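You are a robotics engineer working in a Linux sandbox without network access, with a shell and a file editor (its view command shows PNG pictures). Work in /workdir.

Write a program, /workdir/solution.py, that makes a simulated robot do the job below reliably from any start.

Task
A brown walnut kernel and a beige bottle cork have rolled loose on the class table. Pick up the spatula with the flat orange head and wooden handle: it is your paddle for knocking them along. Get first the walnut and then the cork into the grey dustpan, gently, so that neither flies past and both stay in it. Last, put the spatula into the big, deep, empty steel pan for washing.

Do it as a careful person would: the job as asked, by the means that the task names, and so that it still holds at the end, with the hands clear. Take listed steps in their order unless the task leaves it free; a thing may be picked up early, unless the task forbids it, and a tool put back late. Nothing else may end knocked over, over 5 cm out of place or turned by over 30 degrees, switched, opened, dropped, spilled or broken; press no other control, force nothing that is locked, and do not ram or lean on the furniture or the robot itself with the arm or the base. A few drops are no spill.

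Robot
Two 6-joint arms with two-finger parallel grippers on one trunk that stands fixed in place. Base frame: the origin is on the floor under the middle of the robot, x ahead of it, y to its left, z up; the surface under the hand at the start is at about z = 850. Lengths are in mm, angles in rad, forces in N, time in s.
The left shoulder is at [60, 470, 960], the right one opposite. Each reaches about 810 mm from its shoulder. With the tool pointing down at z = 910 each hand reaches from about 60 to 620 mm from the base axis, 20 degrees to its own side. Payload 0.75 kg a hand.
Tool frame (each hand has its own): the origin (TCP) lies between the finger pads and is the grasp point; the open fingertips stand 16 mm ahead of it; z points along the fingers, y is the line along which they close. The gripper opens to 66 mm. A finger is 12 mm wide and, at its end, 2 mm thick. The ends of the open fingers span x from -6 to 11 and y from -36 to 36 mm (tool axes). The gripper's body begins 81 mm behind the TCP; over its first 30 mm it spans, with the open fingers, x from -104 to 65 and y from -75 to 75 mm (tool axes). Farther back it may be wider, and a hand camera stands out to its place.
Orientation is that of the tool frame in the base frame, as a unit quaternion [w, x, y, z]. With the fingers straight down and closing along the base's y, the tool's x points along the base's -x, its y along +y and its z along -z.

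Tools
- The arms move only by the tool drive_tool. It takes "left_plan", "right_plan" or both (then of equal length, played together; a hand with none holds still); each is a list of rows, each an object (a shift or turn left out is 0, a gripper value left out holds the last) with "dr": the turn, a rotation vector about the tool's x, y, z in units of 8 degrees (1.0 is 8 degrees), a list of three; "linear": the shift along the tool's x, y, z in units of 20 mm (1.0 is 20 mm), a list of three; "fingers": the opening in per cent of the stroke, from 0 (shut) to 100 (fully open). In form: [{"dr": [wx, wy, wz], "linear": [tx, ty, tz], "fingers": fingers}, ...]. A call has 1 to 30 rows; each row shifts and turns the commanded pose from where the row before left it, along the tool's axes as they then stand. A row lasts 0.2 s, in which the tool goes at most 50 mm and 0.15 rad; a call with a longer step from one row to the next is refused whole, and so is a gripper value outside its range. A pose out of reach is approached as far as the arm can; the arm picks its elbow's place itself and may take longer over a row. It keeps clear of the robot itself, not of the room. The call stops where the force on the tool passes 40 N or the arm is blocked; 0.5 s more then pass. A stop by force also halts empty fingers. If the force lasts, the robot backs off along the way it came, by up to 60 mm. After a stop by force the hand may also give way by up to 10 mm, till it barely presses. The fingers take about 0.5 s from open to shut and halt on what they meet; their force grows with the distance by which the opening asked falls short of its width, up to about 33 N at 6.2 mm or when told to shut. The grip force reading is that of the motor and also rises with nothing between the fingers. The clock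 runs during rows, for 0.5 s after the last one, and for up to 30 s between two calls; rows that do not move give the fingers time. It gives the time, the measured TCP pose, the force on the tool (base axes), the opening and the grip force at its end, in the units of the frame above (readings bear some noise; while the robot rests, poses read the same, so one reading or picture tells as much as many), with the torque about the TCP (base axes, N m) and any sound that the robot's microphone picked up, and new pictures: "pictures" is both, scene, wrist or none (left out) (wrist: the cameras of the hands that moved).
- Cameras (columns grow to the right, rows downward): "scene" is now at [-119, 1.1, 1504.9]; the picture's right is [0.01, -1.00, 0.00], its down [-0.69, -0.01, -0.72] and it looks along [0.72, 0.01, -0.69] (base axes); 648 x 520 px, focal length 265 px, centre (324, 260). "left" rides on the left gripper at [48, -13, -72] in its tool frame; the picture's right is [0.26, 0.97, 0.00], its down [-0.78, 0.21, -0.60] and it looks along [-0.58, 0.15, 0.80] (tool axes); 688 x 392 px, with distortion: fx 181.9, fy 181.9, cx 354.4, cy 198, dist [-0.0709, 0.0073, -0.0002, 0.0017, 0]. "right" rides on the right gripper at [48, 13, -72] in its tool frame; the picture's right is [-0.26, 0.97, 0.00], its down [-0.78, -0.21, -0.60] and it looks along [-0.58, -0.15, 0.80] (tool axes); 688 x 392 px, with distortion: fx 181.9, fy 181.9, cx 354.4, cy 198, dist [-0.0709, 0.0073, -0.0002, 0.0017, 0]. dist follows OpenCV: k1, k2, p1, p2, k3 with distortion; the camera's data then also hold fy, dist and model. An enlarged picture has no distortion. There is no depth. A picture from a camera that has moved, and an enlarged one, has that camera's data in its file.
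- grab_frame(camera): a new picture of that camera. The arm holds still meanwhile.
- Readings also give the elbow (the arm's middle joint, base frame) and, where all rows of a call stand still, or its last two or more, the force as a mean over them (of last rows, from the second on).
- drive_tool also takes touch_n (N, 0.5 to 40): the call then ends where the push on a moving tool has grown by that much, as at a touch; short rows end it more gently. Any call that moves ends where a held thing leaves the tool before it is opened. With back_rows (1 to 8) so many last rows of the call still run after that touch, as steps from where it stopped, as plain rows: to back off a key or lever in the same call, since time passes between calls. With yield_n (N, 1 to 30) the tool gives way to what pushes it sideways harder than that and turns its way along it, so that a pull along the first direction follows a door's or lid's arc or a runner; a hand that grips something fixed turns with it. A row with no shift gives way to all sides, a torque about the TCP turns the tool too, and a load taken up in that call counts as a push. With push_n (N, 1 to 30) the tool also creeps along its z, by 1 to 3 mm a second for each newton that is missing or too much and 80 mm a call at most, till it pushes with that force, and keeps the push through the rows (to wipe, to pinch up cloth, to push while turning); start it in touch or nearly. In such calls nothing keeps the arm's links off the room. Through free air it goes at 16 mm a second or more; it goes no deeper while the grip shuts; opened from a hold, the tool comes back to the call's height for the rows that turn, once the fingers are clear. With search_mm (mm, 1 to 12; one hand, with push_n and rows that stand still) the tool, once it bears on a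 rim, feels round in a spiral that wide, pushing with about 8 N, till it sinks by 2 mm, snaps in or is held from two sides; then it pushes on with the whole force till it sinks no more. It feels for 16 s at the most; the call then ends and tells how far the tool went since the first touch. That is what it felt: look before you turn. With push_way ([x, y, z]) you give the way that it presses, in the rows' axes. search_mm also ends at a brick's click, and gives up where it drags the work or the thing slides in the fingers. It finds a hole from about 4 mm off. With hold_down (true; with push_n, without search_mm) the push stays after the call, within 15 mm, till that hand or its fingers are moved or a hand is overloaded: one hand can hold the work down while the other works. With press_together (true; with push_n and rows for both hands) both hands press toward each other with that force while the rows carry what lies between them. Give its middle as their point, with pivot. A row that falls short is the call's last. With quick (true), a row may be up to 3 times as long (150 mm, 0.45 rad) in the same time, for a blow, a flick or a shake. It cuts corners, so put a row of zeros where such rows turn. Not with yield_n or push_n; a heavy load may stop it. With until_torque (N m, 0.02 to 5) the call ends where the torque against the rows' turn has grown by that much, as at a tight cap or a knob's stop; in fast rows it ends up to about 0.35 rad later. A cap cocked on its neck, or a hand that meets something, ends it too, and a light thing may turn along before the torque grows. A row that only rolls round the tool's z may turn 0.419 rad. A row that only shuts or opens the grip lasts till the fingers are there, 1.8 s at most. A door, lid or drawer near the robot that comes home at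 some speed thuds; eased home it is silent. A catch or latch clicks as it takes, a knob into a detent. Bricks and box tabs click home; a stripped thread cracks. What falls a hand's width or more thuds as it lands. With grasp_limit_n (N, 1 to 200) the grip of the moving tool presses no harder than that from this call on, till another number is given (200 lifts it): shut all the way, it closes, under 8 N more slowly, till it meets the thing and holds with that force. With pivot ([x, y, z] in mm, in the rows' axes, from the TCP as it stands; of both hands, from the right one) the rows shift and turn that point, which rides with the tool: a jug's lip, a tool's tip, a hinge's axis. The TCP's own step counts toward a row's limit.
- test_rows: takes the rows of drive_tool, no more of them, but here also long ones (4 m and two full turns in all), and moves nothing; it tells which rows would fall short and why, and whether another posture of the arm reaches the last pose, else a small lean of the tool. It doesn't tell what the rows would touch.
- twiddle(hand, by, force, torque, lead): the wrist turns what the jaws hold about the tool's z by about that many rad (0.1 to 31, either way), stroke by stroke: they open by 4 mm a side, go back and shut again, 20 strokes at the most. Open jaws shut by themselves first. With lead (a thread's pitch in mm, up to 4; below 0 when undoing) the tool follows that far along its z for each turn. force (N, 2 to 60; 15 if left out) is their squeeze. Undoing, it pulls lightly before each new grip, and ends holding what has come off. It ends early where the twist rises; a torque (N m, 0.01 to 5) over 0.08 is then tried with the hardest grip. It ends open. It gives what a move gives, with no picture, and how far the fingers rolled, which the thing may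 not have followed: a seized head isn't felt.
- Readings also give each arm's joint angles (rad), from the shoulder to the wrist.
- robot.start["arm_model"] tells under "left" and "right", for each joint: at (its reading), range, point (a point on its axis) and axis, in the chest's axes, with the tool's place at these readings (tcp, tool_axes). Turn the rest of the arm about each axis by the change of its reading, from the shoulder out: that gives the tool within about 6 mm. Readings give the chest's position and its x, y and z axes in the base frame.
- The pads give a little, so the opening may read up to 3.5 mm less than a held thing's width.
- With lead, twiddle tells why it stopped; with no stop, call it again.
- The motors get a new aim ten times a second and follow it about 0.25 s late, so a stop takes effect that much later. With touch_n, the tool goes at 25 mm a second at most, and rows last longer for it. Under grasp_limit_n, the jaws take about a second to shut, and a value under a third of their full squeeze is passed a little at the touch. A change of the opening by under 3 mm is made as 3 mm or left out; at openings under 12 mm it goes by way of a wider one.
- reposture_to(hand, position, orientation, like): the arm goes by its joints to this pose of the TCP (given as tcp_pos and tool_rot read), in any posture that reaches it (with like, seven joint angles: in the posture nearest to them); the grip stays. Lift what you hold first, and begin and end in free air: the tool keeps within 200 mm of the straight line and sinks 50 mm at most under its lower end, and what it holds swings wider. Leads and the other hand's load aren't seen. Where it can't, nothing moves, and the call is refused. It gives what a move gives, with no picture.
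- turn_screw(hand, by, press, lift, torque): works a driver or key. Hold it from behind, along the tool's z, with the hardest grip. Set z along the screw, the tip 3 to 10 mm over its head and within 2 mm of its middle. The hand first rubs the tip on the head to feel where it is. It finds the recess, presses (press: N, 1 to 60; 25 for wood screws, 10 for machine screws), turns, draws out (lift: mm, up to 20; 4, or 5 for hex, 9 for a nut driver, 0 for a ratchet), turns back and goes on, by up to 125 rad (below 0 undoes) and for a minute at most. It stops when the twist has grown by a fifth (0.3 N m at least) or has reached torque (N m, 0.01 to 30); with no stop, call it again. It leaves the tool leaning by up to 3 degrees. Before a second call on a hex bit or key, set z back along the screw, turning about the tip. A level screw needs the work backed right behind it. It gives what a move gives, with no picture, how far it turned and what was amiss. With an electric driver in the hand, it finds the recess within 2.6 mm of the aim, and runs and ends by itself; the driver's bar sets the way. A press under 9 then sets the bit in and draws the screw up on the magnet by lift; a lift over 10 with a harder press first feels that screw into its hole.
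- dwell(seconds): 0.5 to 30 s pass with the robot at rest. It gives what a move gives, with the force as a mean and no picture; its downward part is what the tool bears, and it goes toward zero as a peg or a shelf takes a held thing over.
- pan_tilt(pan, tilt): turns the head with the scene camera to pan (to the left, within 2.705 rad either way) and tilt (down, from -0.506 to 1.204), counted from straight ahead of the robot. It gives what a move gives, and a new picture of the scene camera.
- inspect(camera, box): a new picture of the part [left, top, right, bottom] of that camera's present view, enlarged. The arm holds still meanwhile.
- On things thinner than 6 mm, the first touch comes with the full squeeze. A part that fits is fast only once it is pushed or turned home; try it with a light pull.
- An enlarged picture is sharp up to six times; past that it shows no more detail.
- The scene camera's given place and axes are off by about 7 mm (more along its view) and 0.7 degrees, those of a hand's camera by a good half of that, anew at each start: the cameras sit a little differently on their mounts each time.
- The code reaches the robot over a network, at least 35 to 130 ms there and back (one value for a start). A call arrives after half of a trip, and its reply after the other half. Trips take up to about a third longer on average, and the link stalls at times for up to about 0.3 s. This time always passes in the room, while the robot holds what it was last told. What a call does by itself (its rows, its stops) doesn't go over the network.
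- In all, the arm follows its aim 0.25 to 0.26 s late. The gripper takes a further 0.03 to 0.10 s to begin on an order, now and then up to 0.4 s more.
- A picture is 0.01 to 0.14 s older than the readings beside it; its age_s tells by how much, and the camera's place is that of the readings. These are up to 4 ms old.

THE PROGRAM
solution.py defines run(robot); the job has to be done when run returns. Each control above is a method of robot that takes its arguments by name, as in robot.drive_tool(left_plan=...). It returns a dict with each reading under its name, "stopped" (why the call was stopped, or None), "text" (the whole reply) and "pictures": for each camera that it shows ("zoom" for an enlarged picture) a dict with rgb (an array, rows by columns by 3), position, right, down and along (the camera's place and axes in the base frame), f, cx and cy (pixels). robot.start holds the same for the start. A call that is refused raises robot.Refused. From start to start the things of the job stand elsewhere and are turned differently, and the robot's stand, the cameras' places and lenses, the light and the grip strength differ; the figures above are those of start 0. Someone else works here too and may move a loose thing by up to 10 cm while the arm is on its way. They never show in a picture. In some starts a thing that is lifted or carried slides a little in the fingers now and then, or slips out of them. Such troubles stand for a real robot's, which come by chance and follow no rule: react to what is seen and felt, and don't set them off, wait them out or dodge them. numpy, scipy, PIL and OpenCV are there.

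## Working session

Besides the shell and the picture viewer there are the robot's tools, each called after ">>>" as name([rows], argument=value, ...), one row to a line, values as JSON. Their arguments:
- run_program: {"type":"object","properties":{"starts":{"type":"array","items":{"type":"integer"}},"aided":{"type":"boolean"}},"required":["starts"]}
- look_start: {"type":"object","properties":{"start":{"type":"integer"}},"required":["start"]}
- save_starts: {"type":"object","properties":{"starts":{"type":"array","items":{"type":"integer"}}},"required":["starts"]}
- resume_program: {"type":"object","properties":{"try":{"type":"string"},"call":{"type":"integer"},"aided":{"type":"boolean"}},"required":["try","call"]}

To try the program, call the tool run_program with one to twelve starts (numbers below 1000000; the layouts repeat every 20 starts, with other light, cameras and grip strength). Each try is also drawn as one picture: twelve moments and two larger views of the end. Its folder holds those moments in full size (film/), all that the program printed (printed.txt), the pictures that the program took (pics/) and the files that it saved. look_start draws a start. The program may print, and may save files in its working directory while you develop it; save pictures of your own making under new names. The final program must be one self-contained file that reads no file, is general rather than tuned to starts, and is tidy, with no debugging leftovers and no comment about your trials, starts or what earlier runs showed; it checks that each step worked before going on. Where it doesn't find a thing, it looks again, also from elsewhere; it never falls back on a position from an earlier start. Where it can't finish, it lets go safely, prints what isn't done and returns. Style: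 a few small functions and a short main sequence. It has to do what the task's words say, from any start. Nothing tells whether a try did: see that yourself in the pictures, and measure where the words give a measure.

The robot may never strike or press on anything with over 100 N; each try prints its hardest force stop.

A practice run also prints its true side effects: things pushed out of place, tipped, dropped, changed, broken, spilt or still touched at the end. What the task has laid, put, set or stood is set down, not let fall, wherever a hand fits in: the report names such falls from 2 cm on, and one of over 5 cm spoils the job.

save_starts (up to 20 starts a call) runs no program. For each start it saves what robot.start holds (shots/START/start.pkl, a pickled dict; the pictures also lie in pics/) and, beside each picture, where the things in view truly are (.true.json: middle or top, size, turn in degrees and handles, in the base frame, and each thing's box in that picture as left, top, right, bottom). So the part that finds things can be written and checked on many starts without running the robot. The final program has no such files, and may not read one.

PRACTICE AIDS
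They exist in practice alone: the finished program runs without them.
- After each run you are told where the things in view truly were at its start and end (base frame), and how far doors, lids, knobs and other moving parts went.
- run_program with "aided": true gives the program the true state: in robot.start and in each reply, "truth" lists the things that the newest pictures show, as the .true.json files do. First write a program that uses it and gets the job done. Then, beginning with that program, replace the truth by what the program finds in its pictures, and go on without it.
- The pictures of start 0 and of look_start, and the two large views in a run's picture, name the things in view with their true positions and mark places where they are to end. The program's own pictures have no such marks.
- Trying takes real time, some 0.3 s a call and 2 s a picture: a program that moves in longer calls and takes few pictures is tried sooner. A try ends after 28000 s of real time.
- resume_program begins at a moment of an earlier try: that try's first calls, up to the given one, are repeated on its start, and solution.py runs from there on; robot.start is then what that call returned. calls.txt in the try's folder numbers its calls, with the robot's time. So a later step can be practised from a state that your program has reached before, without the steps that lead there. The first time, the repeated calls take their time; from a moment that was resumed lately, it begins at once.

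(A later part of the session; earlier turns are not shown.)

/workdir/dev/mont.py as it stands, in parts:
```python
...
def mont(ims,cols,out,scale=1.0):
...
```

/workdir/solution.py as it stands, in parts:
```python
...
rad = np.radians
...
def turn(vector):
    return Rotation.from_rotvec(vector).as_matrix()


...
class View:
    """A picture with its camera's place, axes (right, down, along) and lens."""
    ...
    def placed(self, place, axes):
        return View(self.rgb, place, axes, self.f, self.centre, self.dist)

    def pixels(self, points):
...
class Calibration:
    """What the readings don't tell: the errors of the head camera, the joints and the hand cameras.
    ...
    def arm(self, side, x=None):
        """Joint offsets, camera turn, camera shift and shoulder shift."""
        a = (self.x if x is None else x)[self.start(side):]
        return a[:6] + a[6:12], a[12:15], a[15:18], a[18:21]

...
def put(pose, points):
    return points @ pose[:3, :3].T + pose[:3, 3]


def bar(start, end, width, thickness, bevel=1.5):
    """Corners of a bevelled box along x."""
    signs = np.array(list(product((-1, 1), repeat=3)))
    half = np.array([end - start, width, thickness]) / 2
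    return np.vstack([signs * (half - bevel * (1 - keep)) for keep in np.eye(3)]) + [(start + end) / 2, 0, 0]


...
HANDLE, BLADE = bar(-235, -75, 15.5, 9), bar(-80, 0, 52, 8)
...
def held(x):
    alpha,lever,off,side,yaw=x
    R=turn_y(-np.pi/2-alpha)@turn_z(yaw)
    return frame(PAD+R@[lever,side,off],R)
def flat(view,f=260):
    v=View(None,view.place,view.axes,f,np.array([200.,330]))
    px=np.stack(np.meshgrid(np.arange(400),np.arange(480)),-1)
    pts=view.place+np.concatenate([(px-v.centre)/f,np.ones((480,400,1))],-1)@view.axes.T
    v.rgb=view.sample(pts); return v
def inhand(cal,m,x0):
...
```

>>> run_program(starts=[49,69,89,109], aided=true)

```text
start 49: the program ran to its end; ended at 196 s after 199 calls; force stops 0; side effects: dough spatula is still touched; picture: runs/009_start49/film.png
truly, at the start (base frame, mm): dough spatula middle [342.0, -80.0, 856.0], turned -85.0 degrees; walnut kernel middle [338.0, 161.0, 855.0], turned -19.0 degrees; dustpan middle [547.0, 357.0, 883.0], turned -179.0 degrees; bottle cork middle [330.0, 75.0, 865.0], turned 96.0 degrees; deep steel pan middle [523.0, -310.0, 901.0], turned -97.0 degrees; baking mat middle [500.0, 103.0, 851.0], its own corners [[250.0, 448.0, 851.0], [250.0, -242.0, 851.0], [750.0, -242.0, 851.0], [750.0, 448.0, 851.0]], 100% lying open
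truly, at the end (base frame, mm): dough spatula middle [299.0, 468.0, 1127.0], turned 0.0 degrees; walnut kernel middle [443.0, 324.0, 861.0], turned -48.0 degrees; dustpan middle [563.0, 361.0, 883.0], turned -177.0 degrees; bottle cork middle [482.0, 255.0, 867.0], turned 144.0 degrees; deep steel pan middle [523.0, -310.0, 901.0], turned -97.0 degrees; lidded tub lid middle [520.0, -650.0, 916.0], turned -180.0 degrees; baking mat middle [505.0, -605.0, 851.0], its own corners [[255.0, -265.0, 851.0], [255.0, -945.0, 851.0], [755.0, -945.0, 851.0], [755.0, -265.0, 851.0]], 100% lying open; lidded tub middle [520.0, -650.0, 884.0], turned -180.0 degrees

start 69: the program crashed; ended at 186 s after 197 calls; force stops 0; side effects: dough spatula is still touched; picture: runs/009_start69/film.png
truly, at the start (base frame, mm): dough spatula middle [342.0, -80.0, 856.0], turned -85.0 degrees; walnut kernel middle [338.0, 161.0, 855.0], turned -19.0 degrees; dustpan middle [547.0, 357.0, 883.0], turned -179.0 degrees; bottle cork middle [330.0, 75.0, 865.0], turned 96.0 degrees; deep steel pan middle [523.0, -311.0, 901.0], turned -97.0 degrees; baking mat middle [500.0, 103.0, 851.0], its own corners [[250.0, 448.0, 851.0], [250.0, -242.0, 851.0], [750.0, -242.0, 851.0], [750.0, 448.0, 851.0]], 100% lying open
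truly, at the end (base frame, mm): dough spatula middle [468.0, 67.0, 983.0], turned -179.0 degrees; walnut kernel middle [380.0, 348.0, 859.0], turned -119.0 degrees; dustpan middle [545.0, 355.0, 883.0], turned 179.0 degrees; bottle cork middle [454.0, 62.0, 866.0], turned 94.0 degrees; deep steel pan middle [523.0, -311.0, 901.0], turned -97.0 degrees; baking mat middle [500.0, 103.0, 851.0], its own corners [[251.0, 447.0, 851.0], [250.0, -241.0, 851.0], [750.0, -242.0, 851.0], [750.0, 448.0, 851.0]], 100% lying open; baking spit middle [813.0, -27.0, 882.0], turned 97.0 degrees; lidded tub lid middle [520.0, -650.0, 916.0], turned -180.0 degrees; baking mat middle [505.0, -605.0, 851.0], its own corners [[255.0, -265.0, 851.0], [255.0, -945.0, 851.0], [755.0, -945.0, 851.0], [755.0, -265.0, 851.0]], 100% lying open; lidded tub middle [520.0, -650.0, 884.0], turned -180.0 degrees
Traceback (most recent call last):
  File "solution.py", line 466, in run
    try: run2(robot)
         ~~~~^^^^^^^
  File "solution.py", line 520, in run2
    push(name,[460,o[1]+10],var[1],T['dustpan']['centre'][0]-171.5)
    ~~~~^^^^^^^^^^^^^^^^^^^^^^^^^^^^^^^^^^^^^^^^^^^^^^^^^^^^^^^^^^^
  File "solution.py", line 516, in push
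    L.line(tool(p-u*12,gap+16),8); L.line(tool(p-u*12,120)); look(p,name,'after')
                                   ~~~~~~^^^^^^^^^^^^^^^^^^
  File "solution.py", line 333, in line
    return self.follow([self.joints(start @ frame(0 * UP, turn(s * spin)), s * shift)
           ~~~~~~~~~~~^^^^^^^^^^^^^^^^^^^^^^^^^^^^^^^^^^^^^^^^^^^^^^^^^^^^^^^^^^^^^^^
  File "solution.py", line 301, in follow
    raise Trouble(f"the {self.side} arm can't reach that far")
<run_path>.Trouble: the left arm can't reach that far

start 89: the program ran to its end; ended at 166 s after 192 calls; force stops 0; side effects: dustpan was pushed out of place; dough spatula is still touched; picture: runs/009_start89/film.png
truly, at the start (base frame, mm): dough spatula middle [342.0, -80.0, 856.0], turned -85.0 degrees; walnut kernel middle [338.0, 161.0, 855.0], turned -19.0 degrees; dustpan middle [547.0, 357.0, 883.0], turned -179.0 degrees; bottle cork middle [330.0, 75.0, 865.0], turned 96.0 degrees; deep steel pan middle [523.0, -311.0, 901.0], turned -97.0 degrees; baking mat middle [500.0, 103.0, 851.0], its own corners [[250.0, 448.0, 851.0], [250.0, -242.0, 851.0], [750.0, -242.0, 851.0], [750.0, 448.0, 851.0]], 100% lying open
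truly, at the end (base frame, mm): dough spatula middle [315.0, 469.0, 1133.0], turned 1.0 degrees; walnut kernel middle [539.0, 325.0, 861.0], turned -45.0 degrees; dustpan middle [635.0, 387.0, 883.0], turned -159.0 degrees; bottle cork middle [477.0, 285.0, 867.0], turned 18.0 degrees; deep steel pan middle [523.0, -311.0, 901.0], turned -97.0 degrees; lidded tub lid middle [520.0, -650.0, 916.0], turned -180.0 degrees; baking mat middle [505.0, -605.0, 851.0], its own corners [[255.0, -265.0, 851.0], [255.0, -945.0, 851.0], [755.0, -945.0, 851.0], [755.0, -265.0, 851.0]], 100% lying open; lidded tub middle [520.0, -650.0, 884.0], turned -180.0 degrees

start 109: the program ran to its end; ended at 170 s after 189 calls; force stops 0; side effects: dustpan was pushed out of place; dough spatula is still touched; picture: runs/009_start109/film.png
truly, at the start (base frame, mm): dough spatula middle [342.0, -80.0, 856.0], turned -85.0 degrees; walnut kernel middle [338.0, 161.0, 855.0], turned -19.0 degrees; dustpan middle [547.0, 357.0, 883.0], turned -179.0 degrees; bottle cork middle [330.0, 75.0, 865.0], turned 96.0 degrees; deep steel pan middle [523.0, -311.0, 901.0], turned -97.0 degrees; baking mat middle [500.0, 103.0, 851.0], its own corners [[250.0, 448.0, 851.0], [250.0, -242.0, 851.0], [750.0, -242.0, 851.0], [750.0, 448.0, 851.0]], 100% lying open
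truly, at the end (base frame, mm): dough spatula middle [318.0, 469.0, 1132.0], turned 1.0 degrees; walnut kernel middle [449.0, 342.0, 855.0], turned -12.0 degrees; dustpan middle [702.0, 403.0, 883.0], turned -155.0 degrees; bottle cork middle [552.0, 286.0, 866.0], turned 39.0 degrees; deep steel pan middle [523.0, -311.0, 901.0], turned -97.0 degrees; lidded tub lid middle [520.0, -650.0, 916.0], turned -180.0 degrees; baking mat middle [505.0, -605.0, 851.0], its own corners [[255.0, -265.0, 851.0], [255.0, -945.0, 851.0], [755.0, -945.0, 851.0], [755.0, -265.0, 851.0]], 100% lying open; lidded tub middle [520.0, -650.0, 884.0], turned -180.0 degrees
```

```bash
cd /workdir; for s in 49 69; do echo == $s; grep -v '^sight' runs/009_start$s/debug.txt | cut -c1-150; done
```

```text
== 49
variant ((90, 90), (180, 90))
at grasp [ 0.4  0.  -0.6] [-137.4   -0.5  136.6] [-138.6    0.   135.3]
shut t 37.2 al 46.3 lev 192.7 off -3.8 tip [ 356.9 -199.6] low -10.2 true 1 cerr [-1.9 -2.9 -5.7] | obj [347 -80 857] 0 * dp [547.0, 357.0]
push walnut kernel 94.4 169.5 [ 34.3  -6.4  96.5  37.5  64.  117.8] [ -4.9 -18.3 122.8  45.7  81.1  77.9]
hover t 51.0 al 48.3 lev 192.9 off -2.7 tip [348.2 135.1] low 40.7 true 39 cerr [ 1.1 -5.8  1.9] | obj [338 161 855] 23 * dp [547.0, 357.0]
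down t 54.6 al 48.3 lev 193.2 off -3.0 tip [341.3 126.3] low 2.4 true 3 cerr [ 0.6 -6.2  0.1] | obj [338 161 855] 23 * dp [547.0, 357.0]
mid t 58.6 al 48.2 lev 192.7 off -2.6 tip [337.  181.8] low 3.4 true 3 cerr [ 1.6 -6.7 -0. ] | obj [342 207 855] 23 * dp [547.0, 357.0]
mid t 62.4 al 48.0 lev 192.5 off -2.5 tip [332.7 236.1] low 5.8 true 5 cerr [ 2.3 -5.8  1.4] | obj [345 258 855] 23 * dp [547.0, 357.0]
mid t 66.2 al 39.2 lev 192.6 off -3.1 tip [329.7 262.6] low 7.2 true 4 cerr [ 3.4 -6.8  1.7] | obj [341 287 855] 23 * dp [547.0, 357.0]
mid t 67.8 al 38.9 lev 192.4 off -3.1 tip [325.4 282.5] low 6.0 true 3 cerr [ 4.1 -7.1  1.7] | obj [340 309 857] 39 * dp [547.0, 357.0]
after t 70.8 al 39.6 lev 191.6 off -2.3 tip [330.3 272.5] low 121.8 true 119 cerr [ 3.4 -5.2  1.5] | obj [339 311 856] 19 * dp [547.0, 357.0]
push walnut kernel 4.72 121.41 [  65.4  -32.1  119.5  -47.3   77.6 -106.3] [  34.   -12.   118.   -45.2   42.5 -117. ]
hover t 86.6 al 38.7 lev 191.5 off -3.0 tip [336.2 299.7] low 45.8 true 42 cerr [ 4.3 -4.5  3.1] | obj [339 311 856] 19 * dp [547.0, 357.0]
down t 90.5 al 38.3 lev 190.3 off -2.4 tip [303.1 309. ] low 5.3 true 1 cerr [ 3.7 -4.2  3.8] | obj [339 311 856] 19 * dp [547.0, 357.0]
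lip-45 t 92.6 al 38.6 lev 190.1 off -2.2 tip [327.3 309.6] low 4.3 true 0 cerr [ 3.7 -4.1  3.9] | obj [339 311 856] 19 * dp [547.0, 357.0]
lip-32 t 94.1 al 38.7 lev 190.2 off -2.2 tip [341.4 311.2] low 4.3 true 0 cerr [ 3.9 -4.9  3.8] | obj [348 312 855] 25 * dp [547.0, 357.0]
lip-26 t 95.4 al 38.4 lev 190.4 off -2.6 tip [349.5 312.6] low 4.7 true 1 cerr [ 4.1 -4.1  3.4] | obj [355 314 856] 34 * dp [547.0, 357.0]
lip-20 t 96.7 al 39.0 lev 190.6 off -2.3 tip [353.8 313.2] low 6.4 true 3 cerr [ 3.2 -4.5  3.1] | obj [361 317 857] 33 * dp [547.0, 357.0]
lip-14 t 98.0 al 39.1 lev 190.3 off -2.0 tip [358.7 313.3] low 8.0 true 4 cerr [ 3.4 -5.1  3.6] | obj [366 317 857] 30 * dp [547.0, 356.0]
lip-8 t 99.3 al 39.2 lev 190.3 off -2.1 tip [365.3 313.3] low 10.3 true 6 cerr [ 3.  -6.   3.8] | obj [373 318 857] 28 * dp [548.0, 356.0]
lip-2 t 100.6 al 39.4 lev 190.4 off -1.9 tip [369.7 314.6] low 10.4 true 6 cerr [ 2.4 -5.1  4.1] | obj [378 319 858] 28 * dp [548.0, 356.0]
lip+6 t 101.9 al 39.2 lev 190.0 off -1.9 tip [379.1 315.7] low 10.2 true 6 cerr [ 3.2 -5.8  3.8] | obj [387 320 859] 28 * dp [548.0, 356.0]
lip+16 t 103.2 al 39.5 lev 190.4 off -1.9 tip [387.5 317.9] low 10.0 true 6 cerr [ 3.2 -5.   3.7] | obj [396 322 860] 28 * dp [549.0, 356.0]
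lip+30 t 104.7 al 39.2 lev 190.3 off -2.1 tip [402.9 318.4] low 10.9 true 7 cerr [ 3.9 -5.5  3.6] | obj [410 324 863] 28 * dp [549.0, 355.0]
lip+50 t 106.6 al 39.8 lev 190.3 off -2.0 tip [421.6 318.9] low 11.2 true 7 cerr [ 2.6 -5.4  3.8] | obj [429 324 863] 43 * dp [554.0, 358.0]
lip+70 t 108.3 al 42.0 lev 190.2 off -1.6 tip [433.5 318.1] low 11.8 true 7 cerr [ 3.1 -6.2  4.3] | obj [443 324 861] 38 * dp [562.0, 362.0]
after t 111.2 al 42.2 lev 191.5 off -1.7 tip [418.5 316.2] low 118.5 true 117 cerr [ 3.  -6.1  2. ] | obj [443 324 862] 38 * dp [562.0, 362.0]
push bottle cork 91.4 205.06 [ 47.4   6.9  77.1  24.4  68.1 133.3] [ 10.7 -17.1 118.4  38.   74.3  90.7]
hover t 126.8 al 41.8 lev 192.4 off -2.8 tip [332.4  54.5] low 32.6 true 31 cerr [ 0.2 -6.4  1. ] | obj [330  75 865] 0 * dp [562.0, 362.0]
down t 133.4 al 50.0 lev 189.7 off -2.8 tip [332.5  56.4] low 27.1 true 27 cerr [ 0.  -6.3  0.8] | obj [330  77 864] 1 * dp [562.0, 362.0]
mid t 137.9 al 29.9 lev 187.3 off -5.7 tip [319.1  60.5] low 2.1 true 0 cerr [ -1.2 -10.2   1. ] | obj [321  97 864] 85 * dp [562.0, 362.0]
mid t 141.7 al 31.7 lev 187.5 off -4.6 tip [323.7 119.2] low 6.4 true 5 cerr [-0.  -7.7  0.1] | obj [316 149 866] 82 * dp [562.0, 362.0]
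mid t 145.7 al 30.2 lev 187.1 off -5.5 tip [323.8 166.7] low 12.4 true 10 cerr [-0.2 -9.7  1.4] | obj [314 202 862] 92 * dp [562.0, 362.0]
mid t 149.5 al 31.0 lev 187.2 off -5.0 tip [323.4 225.1] low 12.8 true 10 cerr [ 2.  -9.1  2. ] | obj [311 258 862] 92 * dp [562.0, 362.0]
after t 152.6 al 31.4 lev 187.0 off -4.8 tip [325.2 216.9] low 116.2 true 114 cerr [ 1.  -7.8  1.3] | obj [309 259 862] 92 * dp [562.0, 362.0]
push bottle cork 3.79 151.33 [  73.5  -23.9  110.6  -42.2   85.3 -103.2] [  39.7   -4.7  107.1  -37.6   52.  -121.4]
hover t 167.5 al 31.8 lev 187.7 off -4.4 tip [307.  253.1] low 43.5 true 41 cerr [ 2.1 -4.8  1.8] | obj [309 259 862] 92 * dp [562.0, 362.0]
down t 170.4 al 31.7 lev 187.0 off -4.0 tip [270.9 259.3] low 2.8 true 2 cerr [ 2.2 -4.  -0.2] | obj [309 259 862] 92 * dp [562.0, 362.0]
lip-45 t 174.3 al 31.7 lev 186.6 off -4.1 tip [343.3 260.3] low 1.4 true 0 cerr [ 3.2 -6.2  1. ] | obj [355 258 862] 92 * dp [562.0, 362.0]
lip-32 t 175.8 al 31.7 lev 185.9 off -4.1 tip [356.3 261.1] low 2.5 true 1 cerr [ 3.5 -5.8  1. ] | obj [367 256 862] 94 * dp [562.0, 362.0]
lip-26 t 177.1 al 31.8 lev 185.7 off -4.0 tip [367.4 265.9] low 5.7 true 4 cerr [ 3.7 -5.6  1.5] | obj [379 256 862] 96 * dp [562.0, 362.0]
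lip-20 t 178.2 al 31.6 lev 185.7 off -4.1 tip [371.  263.2] low 6.2 true 5 cerr [ 3.5 -5.3  0.8] | obj [382 257 862] 94 * dp [562.0, 362.0]
lip-14 t 179.6 al 31.6 lev 185.6 off -4.1 tip [375.8 264.4] low 7.9 true 6 cerr [ 3.6 -6.   1.4] | obj [387 257 862] 97 * dp [562.0, 362.0]
lip-8 t 180.8 al 31.7 lev 185.5 off -3.9 tip [381.6 264.8] low 8.8 true 7 cerr [ 3.5 -5.5  1.4] | obj [393 257 863] 97 * dp [562.0, 362.0]
lip-2 t 182.2 al 31.7 lev 185.5 off -4.0 tip [388.3 264.5] low 11.2 true 9 cerr [ 3.1 -6.6  1.7] | obj [399 257 864] 98 * dp [562.0, 362.0]
lip+6 t 183.4 al 31.7 lev 185.5 off -4.1 tip [396.4 264.8] low 11.3 true 10 cerr [ 3.2 -6.3  0.8] | obj [408 258 865] 97 * dp [562.0, 362.0]
lip+16 t 184.9 al 31.6 lev 185.4 off -4.0 tip [406.  265.7] low 10.9 true 9 cerr [ 3.5 -5.8  1.5] | obj [417 259 866] 98 * dp [563.0, 361.0]
lip+30 t 186.4 al 31.8 lev 185.7 off -4.0 tip [421.1 267.6] low 12.3 true 11 cerr [ 2.8 -7.1  0.9] | obj [432 261 869] 98 * dp [563.0, 361.0]
lip+50 t 188.1 al 31.8 lev 185.6 off -4.0 tip [440.5 267. ] low 11.3 true 10 cerr [ 3.5 -7.   1.8] | obj [482 255 867] 96 * dp [563.0, 361.0]
lip+70 t 189.8 al 31.6 lev 185.4 off -4.0 tip [459.6 269.4] low 10.9 true 9 cerr [ 3.7 -7.7  1.4] | obj [482 255 867] 96 * dp [563.0, 361.0]
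after t 192.8 al 31.8 lev 185.8 off -4.0 tip [447.  268.2] low 120.0 true 118 cerr [ 3.9 -7.   1.6] | obj [482 255 867] 96 * dp [563.0, 361.0]
final t 195.7 al 31.8 lev 187.7 off -4.4 tip [370.1 462.8] low 176.9 true 178 cerr [ 3.5 -4.6 -1.2] | obj [482 255 867] 96 * dp [563.0, 361.0]
== 69
variant ((90, 115), (180, 70))
at grasp [-0.1 -0.5 -0. ] [-136.8    0.5  136.5] [-138.6    0.   135.3]
shut t 36.8 al 46.8 lev 194.1 off -5.4 tip [ 359.7 -200.7] low -11.6 true 0 cerr [ 2.9 -4.2 -6.3] | obj [343 -80 856] 0 * dp [547.0, 357.0]
push walnut kernel 94.4 169.5 [ 12.4 -16.2 125.6  75.9  68.8  72.6] [-32.   -5.  130.6  57.9 100.5  44.1]
hover t 47.1 al 46.3 lev 193.8 off -5.6 tip [338.9 128.2] low 38.5 true 31 cerr [ 2.1 -6.5  4.2] | obj [338 161 855] 23 * dp [547.0, 357.0]
down t 54.1 al 44.9 lev 193.8 off -6.2 tip [339.5 119.4] low 6.9 true -2 cerr [ 0.4 -8.8  4.1] | obj [339 161 855] 23 * dp [547.0, 357.0]
mid t 58.0 al 42.8 lev 193.3 off -6.3 tip [334.7 170.4] low 9.9 true -1 cerr [ 0.9 -9.5  4.2] | obj [343 205 855] 23 * dp [547.0, 357.0]
mid t 61.8 al 41.4 lev 193.1 off -6.7 tip [331.9 222.8] low 12.4 true 0 cerr [  0.2 -10.8   5.7] | obj [341 261 855] 23 * dp [547.0, 357.0]
mid t 65.7 al 39.7 lev 192.0 off -6.5 tip [326.2 273.9] low 15.5 true 0 cerr [  1.2 -10.9   8.3] | obj [334 313 855] 26 * dp [547.0, 357.0]
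mid t 67.2 al 39.0 lev 192.0 off -6.7 tip [326.  291.2] low 16.5 true 0 cerr [  1.8 -11.4   8.6] | obj [334 332 856] 26 * dp [547.0, 357.0]
after t 70.1 al 41.2 lev 192.1 off -5.7 tip [330.  285.9] low 128.2 true 117 cerr [ 2.7 -7.6  5.4] | obj [334 332 855] 25 * dp [547.0, 357.0]
push walnut kernel 4.54 126.4 [  36.3  -20.4  102.5  -19.1   79.7 -141.8] [  20.3    5.3   89.7  -14.4   62.9 -154.5]
hover t 83.5 al 42.1 lev 192.1 off -5.1 tip [312.8 327.4] low 41.3 true 41 cerr [ 8.5 -4.3  1.2] | obj [334 332 855] 25 * dp [547.0, 357.0]
down t 87.5 al 41.8 lev 191.7 off -5.0 tip [300.1 330.2] low 3.2 true 4 cerr [ 9.5 -3.5  0.7] | obj [334 332 855] 25 * dp [547.0, 357.0]
lip-45 t 89.8 al 41.7 lev 192.0 off -5.3 tip [331.8 328.9] low 2.2 true 4 cerr [ 9.4 -4.3 -0.3] | obj [334 332 855] 25 * dp [547.0, 357.0]
lip-32 t 91.3 al 42.0 lev 192.3 off -5.3 tip [343.3 331.6] low 2.2 true 4 cerr [ 9.5 -3.6  0.5] | obj [343 333 855] 25 * dp [547.0, 357.0]
lip-26 t 92.6 al 41.9 lev 192.3 off -5.4 tip [348.  331.9] low 3.7 true 5 cerr [ 9.4 -4.9 -0.2] | obj [346 333 856] 32 * dp [547.0, 357.0]
lip-20 t 94.0 al 42.0 lev 192.0 off -5.1 tip [356.  332.6] low 5.7 true 7 cerr [ 9.2 -4.1  0. ] | obj [354 334 856] 33 * dp [547.0, 357.0]
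lip-14 t 95.2 al 42.5 lev 192.1 off -4.9 tip [357.7 334.6] low 7.3 true 8 cerr [ 9.1 -4.3  1.2] | obj [356 334 856] 34 * dp [547.0, 357.0]
lip-8 t 96.5 al 43.6 lev 192.1 off -4.8 tip [361.3 334.2] low 9.2 true 10 cerr [ 7.8 -4.1  0.2] | obj [360 334 856] 41 * dp [547.0, 357.0]
lip-2 t 97.8 al 45.3 lev 192.1 off -4.5 tip [362.5 334. ] low 13.1 true 13 cerr [ 7.9 -4.1  0.9] | obj [361 334 858] 49 * dp [547.0, 357.0]
lip+6 t 99.1 al 47.7 lev 192.2 off -4.2 tip [362.2 334.6] low 15.5 true 16 cerr [ 6.8 -3.8  0.7] | obj [362 334 860] 55 * dp [547.0, 357.0]
lip+16 t 100.6 al 50.0 lev 191.9 off -3.6 tip [364.8 336.4] low 20.4 true 20 cerr [ 5.8 -4.1  1.6] | obj [364 335 863] 68 * dp [547.0, 357.0]
lip+30 t 102.1 al 52.8 lev 191.9 off -3.3 tip [370.7 338.4] low 25.0 true 24 cerr [ 5.7 -4.1  1.5] | obj [368 336 866] 86 * dp [547.0, 357.0]
lip+50 t 104.1 al 52.9 lev 191.8 off -3.5 tip [391.4 340.2] low 24.0 true 24 cerr [ 6.5 -3.3  1.5] | obj [379 338 867] 130 * dp [547.0, 357.0]
lip+70 t 105.8 al 53.1 lev 192.2 off -3.4 tip [410.3 341.9] low 23.3 true 23 cerr [ 5.7 -2.9  0.6] | obj [382 346 859] 173 * dp [547.0, 356.0]
after t 108.9 al 53.3 lev 192.3 off -3.2 tip [396.8 339.6] low 134.2 true 134 cerr [ 4.9 -4.2  1.2] | obj [382 346 859] 173 * dp [547.0, 356.0]
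push bottle cork 91.4 205.06 [ 29.8  -9.2 115.7  71.8  55.7  82.2] [-20.   -8.1 130.5  60.   92.7  50.1]
hover t 121.0 al 57.5 lev 181.1 off -7.9 tip [337.7  85.7] low 39.1 true 27 cerr [ 2.  -0.5 12.6] | obj [330  74 865] 1 * dp [546.0, 355.0]
down t 128.7 al 58.7 lev 157.1 off -4.8 tip [331.5  55.5] low 26.6 true 27 cerr [ 2.  -6.6 -3.7] | obj [330  63 864] 0 * dp [546.0, 355.0]
mid t 133.0 al 53.4 lev 158.5 off -5.5 tip [319.5  99.3] low 22.4 true 25 cerr [ 0.9 -7.5 -6. ] | obj [319  52 866] 4 * dp [546.0, 355.0]
mid t 136.9 al 49.8 lev 157.5 off -5.6 tip [321.8 145. ] low 32.2 true 29 cerr [ 1.9 -9.3 -2.4] | obj [319  52 866] 4 * dp [546.0, 355.0]
mid t 140.9 al 50.1 lev 159.6 off -6.5 tip [323.6 199. ] low 32.9 true 31 cerr [  2.9 -11.5  -3.7] | obj [319  52 866] 4 * dp [546.0, 355.0]
mid t 144.9 al 52.7 lev 156.0 off -5.6 tip [321.1 262.6] low 27.2 true 25 cerr [ 3.8 -7.2 -2. ] | obj [319  52 866] 4 * dp [546.0, 355.0]
after t 148.3 al 53.5 lev 157.3 off -5.7 tip [319.8 253.2] low 144.0 true 144 cerr [ 2.7 -7.2 -3.2] | obj [319  52 866] 4 * dp [546.0, 355.0]
push bottle cork 4.06 141.35 [  71.2   17.9   64.1  -37.3   88.  -107.6] [  51.9   35.    51.1  -32.8   74.  -121.6]
hover t 158.8 al 54.1 lev 158.1 off -5.2 tip [297.4  49.8] low 51.6 true 59 cerr [ 1.1 -2.9 -7.4] | obj [319  52 866] 4 * dp [546.0, 355.0]
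down t 165.3 al 51.9 lev 157.1 off -7.0 tip [290.5  48.9] low 2.2 true 12 cerr [ 4.3 -2.4 -8. ] | obj [319  52 866] 4 * dp [546.0, 355.0]
lip-45 t 168.2 al 52.0 lev 157.1 off -6.9 tip [333.7  53. ] low -3.4 true 5 cerr [ 3.8 -3.  -8. ] | obj [344  52 869] 16 * dp [546.0, 355.0]
lip-32 t 169.9 al 51.7 lev 157.1 off -7.1 tip [348.9  52.8] low -1.4 true 7 cerr [ 4.3 -2.7 -7.9] | obj [358  53 869] 17 * dp [546.0, 355.0]
lip-26 t 171.2 al 52.4 lev 155.7 off -6.5 tip [354.8  53.6] low 2.7 true 10 cerr [ 3.9 -2.5 -6. ] | obj [365  53 869] 16 * dp [546.0, 355.0]
lip-20 t 172.5 al 52.0 lev 155.7 off -6.4 tip [361.3  56.2] low 3.7 true 11 cerr [ 3.7 -2.5 -5.7] | obj [369  56 869] 16 * dp [546.0, 355.0]
lip-14 t 173.9 al 51.6 lev 155.7 off -6.7 tip [366.6  55. ] low 5.1 true 13 cerr [ 4.3 -3.  -6.2] | obj [373  55 869] 19 * dp [546.0, 355.0]
lip-8 t 175.2 al 52.2 lev 155.7 off -6.3 tip [371.4  52.7] low 7.1 true 15 cerr [ 3.2 -2.7 -6.4] | obj [379  55 869] 16 * dp [546.0, 355.0]
lip-2 t 176.6 al 51.9 lev 155.7 off -6.6 tip [379.4  55.8] low 8.8 true 17 cerr [ 4.1 -2.7 -6.4] | obj [385  57 870] 21 * dp [546.0, 355.0]
lip+6 t 177.9 al 52.0 lev 155.7 off -6.5 tip [387.2  57.4] low 9.2 true 16 cerr [ 4.4 -2.9 -6.2] | obj [393  58 869] 17 * dp [545.0, 355.0]
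lip+16 t 179.4 al 51.6 lev 155.7 off -6.7 tip [399.2  56. ] low 9.2 true 17 cerr [ 4.3 -3.3 -5.8] | obj [404  57 869] 18 * dp [545.0, 355.0]
lip+30 t 181.0 al 51.4 lev 155.8 off -6.8 tip [413.4  56.9] low 9.2 true 17 cerr [ 4.6 -3.3 -5.7] | obj [418  59 870] 18 * dp [545.0, 355.0]
lip+50 t 182.7 al 51.9 lev 155.7 off -6.6 tip [432.8  60.6] low 8.7 true 16 cerr [ 4.5 -3.5 -5.5] | obj [439  62 869] 16 * dp [545.0, 355.0]
lip+70 t 184.4 al 53.2 lev 156.9 off -6.2 tip [449.   61.2] low 8.2 true 15 cerr [ 2.3 -3.1 -7. ] | obj [459  62 869] 15 * dp [545.0, 355.0]
```

```bash
cd /workdir; for s in 89 109; do echo == $s; grep -v '^sight' runs/009_start$s/debug.txt | sed 's/cerr \[[^]]*\]//; s/lev [^ ]* off [^ ]*//; s/ t [0-9.]*//' | cut -c1-120; done
```

```text
== 89
variant ((90, 70), (0, 50))
at grasp [ 0.2 -0.4 -0.7] [-137.2   -0.1  136.2] [-138.6    0.   135.3]
shut al 47.4  tip [ 359.5 -194. ] low -7.5 true 0  | obj [337 -80 856] 0 * dp [547.0, 357.0]
push walnut kernel 94.4 169.5 [ 48.9  10.3  70.2  13.5  77.8 139. ] [ 21.9 -15.3 114.5  23.8  69.9 105.7]
hover al 43.5  tip [345.8 115.8] low 35.1 true 36  | obj [338 161 855] 23 * dp [547.0, 357.0]
down al 43.6  tip [339.8 125.3] low 2.6 true 4  | obj [338 161 855] 23 * dp [547.0, 357.0]
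mid al 43.8  tip [337.1 179.1] low 7.4 true 8  | obj [338 189 856] 12 * dp [547.0, 357.0]
mid al 43.2  tip [332.8 235.7] low 5.3 true 6  | obj [346 251 855] 18 * dp [547.0, 357.0]
mid al 43.3  tip [330.1 292.3] low 4.3 true 5  | obj [346 308 854] 19 * dp [547.0, 357.0]
mid al 43.4  tip [327.6 311.7] low 4.4 true 6  | obj [343 327 855] 18 * dp [547.0, 357.0]
after al 42.7  tip [326.3 299.4] low 118.7 true 121  | obj [343 328 855] 23 * dp [547.0, 357.0]
push walnut kernel 4.89 117.43 [ 45.9 -27.9 110.9   2.2  99.6  47.5] [ 25.   -4.9 104.6   1.5  84.   25.7]
hover al 45.1  tip [311.2 318.5] low 48.2 true 46  | obj [343 328 855] 23 * dp [547.0, 357.0]
down al 42.9  tip [300.4 325.9] low -0.4 true -1  | obj [355 328 855] 23 * dp [547.0, 357.0]
lip-45 al 43.5  tip [326.5 328.1] low 2.2 true 1  | obj [351 328 855] 23 * dp [547.0, 357.0]
lip-32 al 44.0  tip [340.3 329.2] low 1.8 true 0  | obj [355 328 855] 23 * dp [547.0, 357.0]
lip-26 al 44.1  tip [346.7 330.3] low 3.3 true 0  | obj [361 329 855] 23 * dp [547.0, 357.0]
lip-20 al 43.1  tip [347.9 332.6] low 1.8 true 1  | obj [366 329 856] 18 * dp [547.0, 356.0]
lip-14 al 43.9  tip [358.7 331.4] low 1.9 true 2  | obj [371 330 857] 28 * dp [547.0, 356.0]
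lip-8 al 43.9  tip [364. 332.] low 3.3 true 3  | obj [377 331 858] 28 * dp [547.0, 356.0]
lip-2 al 44.2  tip [371.  331.6] low 5.5 true 5  | obj [383 331 859] 28 * dp [547.0, 356.0]
lip+6 al 44.3  tip [380.7 332.7] low 6.9 true 6  | obj [392 332 860] 28 * dp [547.0, 356.0]
lip+16 al 44.0  tip [387.9 334.5] low 4.0 true 4  | obj [399 332 861] 28 * dp [547.0, 356.0]
lip+30 al 44.2  tip [403.9 335.4] low 4.8 true 5  | obj [412 332 863] 28 * dp [547.0, 356.0]
lip+50 al 44.9  tip [426.3 336. ] low 7.7 true 7  | obj [434 334 862] 47 * dp [555.0, 360.0]
lip+70 al 44.7  tip [445.8 343. ] low 5.1 true 5  | obj [453 335 862] 47 * dp [563.0, 362.0]
after al 45.2  tip [434.2 335.2] low 116.0 true 116  | obj [452 334 861] 38 * dp [562.0, 362.0]
push bottle cork 91.4 205.06 [ 56.7  29.6  39.8  11.9  90.3 147.8] [ 31.6  -9.4 108.2  21.3  69.9 114.4]
hover al 42.5  tip [318.8  34. ] low 21.6 true 24  | obj [330  75 865] 0 * dp [562.0, 362.0]
down al 42.6  tip [328.4  41.3] low 4.1 true 7  | obj [330  75 865] 0 * dp [562.0, 362.0]
mid al 42.5  tip [330.   95.4] low 2.8 true 4  | obj [327 121 865] 0 * dp [563.0, 362.0]
mid al 42.5  tip [328.3 150.3] low 5.5 true 7  | obj [326 176 865] 0 * dp [563.0, 361.0]
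mid al 42.5  tip [325.2 207.9] low 4.4 true 6  | obj [323 235 865] 0 * dp [564.0, 361.0]
mid al 42.6  tip [327.3 262.9] low 4.0 true 5  | obj [325 289 865] 0 * dp [564.0, 361.0]
after al 41.5  tip [324.3 245.7] low 119.7 true 121  | obj [325 290 865] 0 * dp [564.0, 361.0]
push bottle cork 4.24 135.37 [ 56.6 -25.2 108.9   1.3  97.6  57.4] [ 31.   -2.3 101.7   1.   83.2  31.1]
hover al 44.4  tip [297.5 280.3] low 48.6 true 46  | obj [325 290 865] 0 * dp [564.0, 361.0]
down al 43.8  tip [287.9 289.2] low 3.6 true 2  | obj [325 290 865] 0 * dp [564.0, 361.0]
lip-45 al 41.8  tip [330.1 297.5] low 6.0 true 2  | obj [364 293 865] 0 * dp [564.0, 361.0]
lip-32 al 43.5  tip [358.7 295.7] low -1.1 true 1  | obj [376 295 865] 0 * dp [564.0, 360.0]
lip-26 al 44.3  tip [367.6 293.6] low 2.2 true 3  | obj [382 295 865] 0 * dp [564.0, 360.0]
lip-20 al 44.3  tip [372.4 294.2] low 3.3 true 4  | obj [389 297 867] 11 * dp [567.0, 362.0]
lip-14 al 44.3  tip [378.1 295.5] low 5.0 true 5  | obj [395 296 868] 14 * dp [571.0, 363.0]
lip-8 al 44.3  tip [384.5 296.6] low 6.3 true 7  | obj [402 294 868] 18 * dp [576.0, 364.0]
lip-2 al 44.4  tip [391.1 297. ] low 7.3 true 7  | obj [408 294 868] 19 * dp [581.0, 366.0]
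lip+6 al 43.1  tip [394.3 300.6] low 3.0 true 7  | obj [415 293 869] 16 * dp [586.0, 367.0]
lip+16 al 44.2  tip [408.4 297.5] low 6.8 true 8  | obj [426 291 869] 20 * dp [594.0, 370.0]
lip+30 al 44.6  tip [423.5 297.4] low 6.8 true 7  | obj [440 289 869] 17 * dp [605.0, 372.0]
lip+50 al 44.6  tip [443.9 299.1] low 5.7 true 6  | obj [460 287 868] 14 * dp [621.0, 379.0]
lip+70 al 44.6  tip [464.1 301.5] low 5.8 true 6  | obj [480 286 868] 15 * dp [635.0, 387.0]
after al 44.9  tip [451.9 299.5] low 117.2 true 117  | obj [477 285 867] 1 * dp [635.0, 387.0]
final al 44.4  tip [403.5 464.3] low 203.4 true 200  | obj [477 285 867] 1 * dp [635.0, 387.0]
== 109
variant ((90, 100), (0, 25))
at grasp [-0.7  0.5 -0.7] [-138.7    1.1  136.1] [-138.6    0.   135.3]
shut al 48.7  tip [ 351.  -198.8] low -2.3 true 1  | obj [342 -80 857] 0 * dp [547.0, 357.0]
push walnut kernel 94.74 169.58 [ 25.7 -12.  110.1  56.6  61.   98.4] [-17.5 -14.5 127.7  54.9  89.3  62.8]
hover al 48.5  tip [341.9 126.4] low 39.0 true 37  | obj [339 161 855] 23 * dp [547.0, 357.0]
down al 48.5  tip [340.9 123.6] low 3.1 true 2  | obj [339 161 855] 23 * dp [547.0, 357.0]
mid al 48.5  tip [337.7 182.7] low 3.6 true 2  | obj [336 204 856] 35 * dp [547.0, 357.0]
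mid al 48.3  tip [332.4 236.1] low 4.2 true 3  | obj [330 259 857] 39 * dp [547.0, 357.0]
mid al 48.6  tip [328.3 293.4] low 4.4 true 3  | obj [325 315 857] 41 * dp [547.0, 357.0]
mid al 48.6  tip [326.5 311.8] low 4.3 true 2  | obj [323 334 857] 42 * dp [547.0, 357.0]
after al 48.3  tip [324.5 301.8] low 120.3 true 118  | obj [324 333 857] 36 * dp [547.0, 357.0]
push walnut kernel 4.21 136.37 [ 89.2 -39.1 130.7 -17.7  90.6  91.9] [ 39.4 -20.8 133.6 -14.8  57.   48.4]
hover al 47.7  tip [281.5 315.8] low 45.4 true 45  | obj [324 333 857] 36 * dp [547.0, 357.0]
down al 44.2  tip [281.6 309.5] low -9.1 true 3  | obj [324 333 857] 36 * dp [547.0, 357.0]
lip-45 al 47.5  tip [331.7 328.6] low 3.6 true 5  | obj [345 334 857] 38 * dp [547.0, 357.0]
lip-32 al 47.3  tip [342.8 328.4] low -0.5 true 3  | obj [358 333 856] 34 * dp [547.0, 357.0]
lip-26 al 46.9  tip [347.3 330.5] low 0.1 true 3  | obj [362 333 856] 37 * dp [549.0, 357.0]
lip-20 al 48.3  tip [354.9 332.4] low 7.3 true 6  | obj [369 335 858] 46 * dp [555.0, 358.0]
lip-14 al 47.4  tip [357.3 331.6] low 5.7 true 6  | obj [374 336 858] 46 * dp [560.0, 359.0]
lip-8 al 48.4  tip [362.9 330.8] low 9.8 true 6  | obj [380 336 858] 46 * dp [566.0, 359.0]
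lip-2 al 48.7  tip [367.6 331.8] low 12.0 true 8  | obj [384 336 859] 50 * dp [570.0, 360.0]
lip+6 al 47.0  tip [380.8 333.7] low 5.7 true 9  | obj [393 336 860] 55 * dp [578.0, 361.0]
lip+16 al 47.7  tip [390.7 332.9] low 4.9 true 7  | obj [402 338 858] 48 * dp [588.0, 363.0]
lip+30 al 47.6  tip [407.1 336.2] low 5.1 true 7  | obj [418 341 858] 50 * dp [604.0, 366.0]
lip+50 al 47.7  tip [423.7 336.1] low 2.9 true 5  | obj [435 339 857] 44 * dp [620.0, 368.0]
lip+70 al 48.1  tip [447.4 336.7] low 4.6 true 7  | obj [456 343 858] 48 * dp [641.0, 372.0]
after al 45.6  tip [429.6 337.2] low 104.8 true 116  | obj [453 343 856] 41 * dp [641.0, 372.0]
push bottle cork 91.4 205.06 [ 38.8  -2.4 100.2  53.6  54.9 107.4] [ -5.2 -13.5 127.2  56.5  83.3  68.9]
hover al 48.2  tip [319.5  40.4] low 31.9 true 28  | obj [330  75 865] 0 * dp [641.0, 372.0]
down al 48.5  tip [331.1  38.7] low 2.9 true 0  | obj [330  75 865] 0 * dp [641.0, 372.0]
mid al 48.2  tip [329.1  94. ] low 2.5 true 0  | obj [332 120 867] 1 * dp [641.0, 372.0]
mid al 48.6  tip [328.9 151.8] low 3.1 true 0  | obj [331 177 866] 0 * dp [641.0, 372.0]
mid al 46.9  tip [325.2 199.9] low 5.4 true 0  | obj [328 231 867] 1 * dp [641.0, 372.0]
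mid al 47.6  tip [322.2 257.8] low 5.0 true 0  | obj [325 286 867] 1 * dp [641.0, 372.0]
after al 48.3  tip [325.5 252. ] low 117.2 true 113  | obj [326 286 866] 0 * dp [641.0, 372.0]
push bottle cork 4.27 134.37 [ 89.  -29.7 125.8 -18.3  86.1  93.2] [ 47.6 -14.6 128.9 -17.2  57.2  57.9]
hover al 47.9  tip [288.4 278.7] low 43.9 true 44  | obj [326 286 866] 0 * dp [641.0, 372.0]
down al 47.4  tip [289.  278.5] low 0.2 true 3  | obj [326 286 866] 0 * dp [641.0, 372.0]
lip-45 al 48.6  tip [426.2 287.3] low 0.4 true 3  | obj [441 294 867] 0 * dp [641.0, 372.0]
lip-32 al 48.6  tip [440.1 289.2] low 1.0 true 4  | obj [454 296 866] 0 * dp [641.0, 372.0]
lip-26 al 48.5  tip [446.2 288.4] low 1.3 true 4  | obj [460 296 867] 0 * dp [641.0, 372.0]
lip-20 al 48.9  tip [453.6 286.5] low 4.0 true 6  | obj [467 295 867] 7 * dp [644.0, 373.0]
lip-14 al 48.7  tip [458.9 288.4] low 4.3 true 7  | obj [473 295 867] 10 * dp [647.0, 375.0]
lip-8 al 48.7  tip [464.8 289.3] low 6.2 true 8  | obj [479 295 868] 14 * dp [651.0, 377.0]
lip-2 al 48.7  tip [470.9 290.1] low 6.0 true 9  | obj [485 294 868] 16 * dp [654.0, 380.0]
lip+6 al 48.7  tip [479.3 290.1] low 6.5 true 9  | obj [494 294 868] 18 * dp [660.0, 383.0]
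lip+16 al 48.6  tip [489.3 292.7] low 6.1 true 9  | obj [504 292 868] 16 * dp [667.0, 386.0]
lip+30 al 48.7  tip [502.5 290.2] low 6.3 true 9  | obj [517 290 868] 17 * dp [675.0, 391.0]
lip+50 al 48.6  tip [522.8 294.5] low 5.1 true 9  | obj [538 289 868] 16 * dp [688.0, 399.0]
lip+70 al 48.4  tip [541.7 296. ] low 5.3 true 8  | obj [557 288 868] 16 * dp [702.0, 403.0]
after al 48.6  tip [531.3 294.8] low 114.3 true 118  | obj [552 286 866] 0 * dp [702.0, 403.0]
final al 47.9  tip [409.8 457.3] low 206.5 true 205  | obj [552 286 866] 0 * dp [702.0, 403.0]
```

```bash
cd /workdir; for s in 49 69 89 109; do echo == $s $(grep '^sight' runs/009_start$s/debug.txt | cut -d' ' -f3- | tr '\n' '|'); done; cat > /tmp/t5.py <<'E'
exec(open('/workdir/solution.py').read()); ECHO=1
import pickle,sys; sys.path.insert(0,'dev'); from mont import mont
def mk(d): return View(d['rgb'],d['place'],d['axes'],d['f'],d['centre'],d['dist'])
ims=[]
for s in (49,69,89,109):
    L=pickle.load(open(f'runs/009_start{s}/log.pkl','rb'))
    H=[k for t,k in L if t=='hand']
    cal=Calibration()
    for i in (0,2,10):
        k=H[i]; cal.x=k['x']; m=mk(k['v'])
        x=inhand(cal,m,np.array([rad(45),190,-1.5,0,0]))
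        _,tilt,shift,_=cal.arm('left'); print(s,i,k['tag2'],np.degrees(x[0]),x[1:4],'mount',shift,np.degrees(tilt),'head',cal.x[3:6],np.degrees(cal.x[:3]),'base',cal.arm('left')[3])
        v=flat(m.placed(m.place+shift,turn(tilt)@m.axes))
        im=cv2.resize(v.rgb[...,::-1],None,fx=3,fy=3,interpolation=cv2.INTER_CUBIC)
        for B in (bar(-235,-75,14.5,9),BLADE): cv2.polylines(im,[((cv2.convexHull(v.pixels(put(held(x),B)).astype(np.float32))*3+1)*16).astype(np.int32)],True,(0,255,0),1,cv2.LINE_AA,4)
        ims.append(np.vstack([im[330:600,580:940],im[830:1070,340:700]]))
mont(ims,6,'v/a.png',0.8)
E
python3 /tmp/t5.py
```

```text
== 49 195 205 1.5|214 221 2.4|171 177 0.9|90 103 0.8|197 201 0.7|186 194 1.1|170 177 0.4|228 243 1.2|
== 69 202 210 4.4|207 219 3.5|182 194 1.2|62 76 1.0|169 180 3.3|260 268 1.4|161 171 2.5|159 185 3.7|
== 89 192 202 2.3|213 225 3.4|166 173 1.7|61 73 3.3|171 173 0.6|115 116 0.7|121 142 1.0|44 66 0.6|
== 109 213 219 6.7|220 233 2.7|192 202 2.1|98 115 1.6|186 201 0.8|52 52 4.4|112 136 0.9|24 44 13.5|
49 0 shut 46.28191595493349 [192.7  -3.8  -0.3] mount [-3.7  2.2  0.8] [ 0.3 -0.2 -0. ] head [ 0.7 -1.7 -0.1] [ 0.4 -0.2 -0.1] base [-0.1  0.2 -0.8]
49 2 down 48.26651457541145 [193.   -2.9  -0.6] mount [-3.7  2.2  0.7] [ 0.3 -0.2 -0. ] head [ 0.8 -2.   0.2] [ 0.4 -0.1 -0.1] base [-0.1  0.2 -0.7]
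49 10 lip-45 38.5842712278599 [189.9  -2.1  -0.8] mount [-3.6  2.3  0.8] [ 0.2 -0.2 -0. ] head [ 0.4 -2.6  0.7] [ 0.4 -0.1 -0.1] base [-0.   0.3 -0. ]
69 0 shut 47.0738317708149 [194.2  -5.4  -0.2] mount [-0.7  0.4  3.4] [ 0.1  0.2 -0. ] head [-2.6  3.6  0.5] [-0.   0.8  0.3] base [ 0.3 -0.4 -1.2]
69 2 down 44.79332911024436 [193.5  -6.    0.1] mount [-0.7  0.2  4.5] [ 0.1  0.1 -0. ] head [-4.4  4.5  1.8] [-0.   0.8  0.4] base [ 0.5 -0.5 -1.2]
69 10 lip-45 41.620219343237636 [191.9  -5.2  -0.1] mount [-0.4  0.3  4.3] [ 0.1  0.2 -0. ] head [-4.5  4.2  1.9] [-0.   0.8  0.4] base [ 0.5 -0.5 -1. ]
89 0 shut 47.395091604498155 [188.   -2.7  -0.1] mount [-2.3 -3.6 -0.4] [ 0.4 -0.3  0. ] head [4.7 2.2 1.1] [ 0.1 -0.2 -0.5] base [-0.5 -0.2 -0.6]
89 2 down 43.634392617425576 [188.7  -3.3   0.3] mount [-2.5 -3.7 -0.4] [ 0.4 -0.3  0. ] head [4.9 1.9 0.5] [ 0.1 -0.2 -0.5] base [-0.5 -0.2 -0.8]
89 10 lip-45 43.69301731187141 [185.7  -1.7  -1. ] mount [-2.5 -3.6 -0.5] [ 0.4 -0.3  0. ] head [5.3 2.2 0.4] [ 0.1 -0.2 -0.5] base [-0.6 -0.2 -1. ]
109 0 shut 48.65539079402148 [191.4  -1.9  -1.1] mount [-2.   3.9  4. ] [ 0.  -0.1 -0.1] head [10.  -2.5  3.1] [ 0.1 -0.4 -0.8] base [-1.1  0.3 -1.5]
109 2 down 48.43305421242322 [192.   -2.6  -0.7] mount [-2.1  3.9  4.2] [ 0.  -0.2 -0.1] head [ 9.9 -2.2  2.6] [ 0.1 -0.4 -0.8] base [-1.1  0.2 -1.5]
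109 10 lip-45 47.56055742943839 [189.1  -0.7  -3.5] mount [-2.2  4.2  3.9] [ 0.  -0.1 -0.1] head [10.3 -3.5  4.1] [ 0.1 -0.4 -0.8] base [-1.1  0.4  0. ]
```

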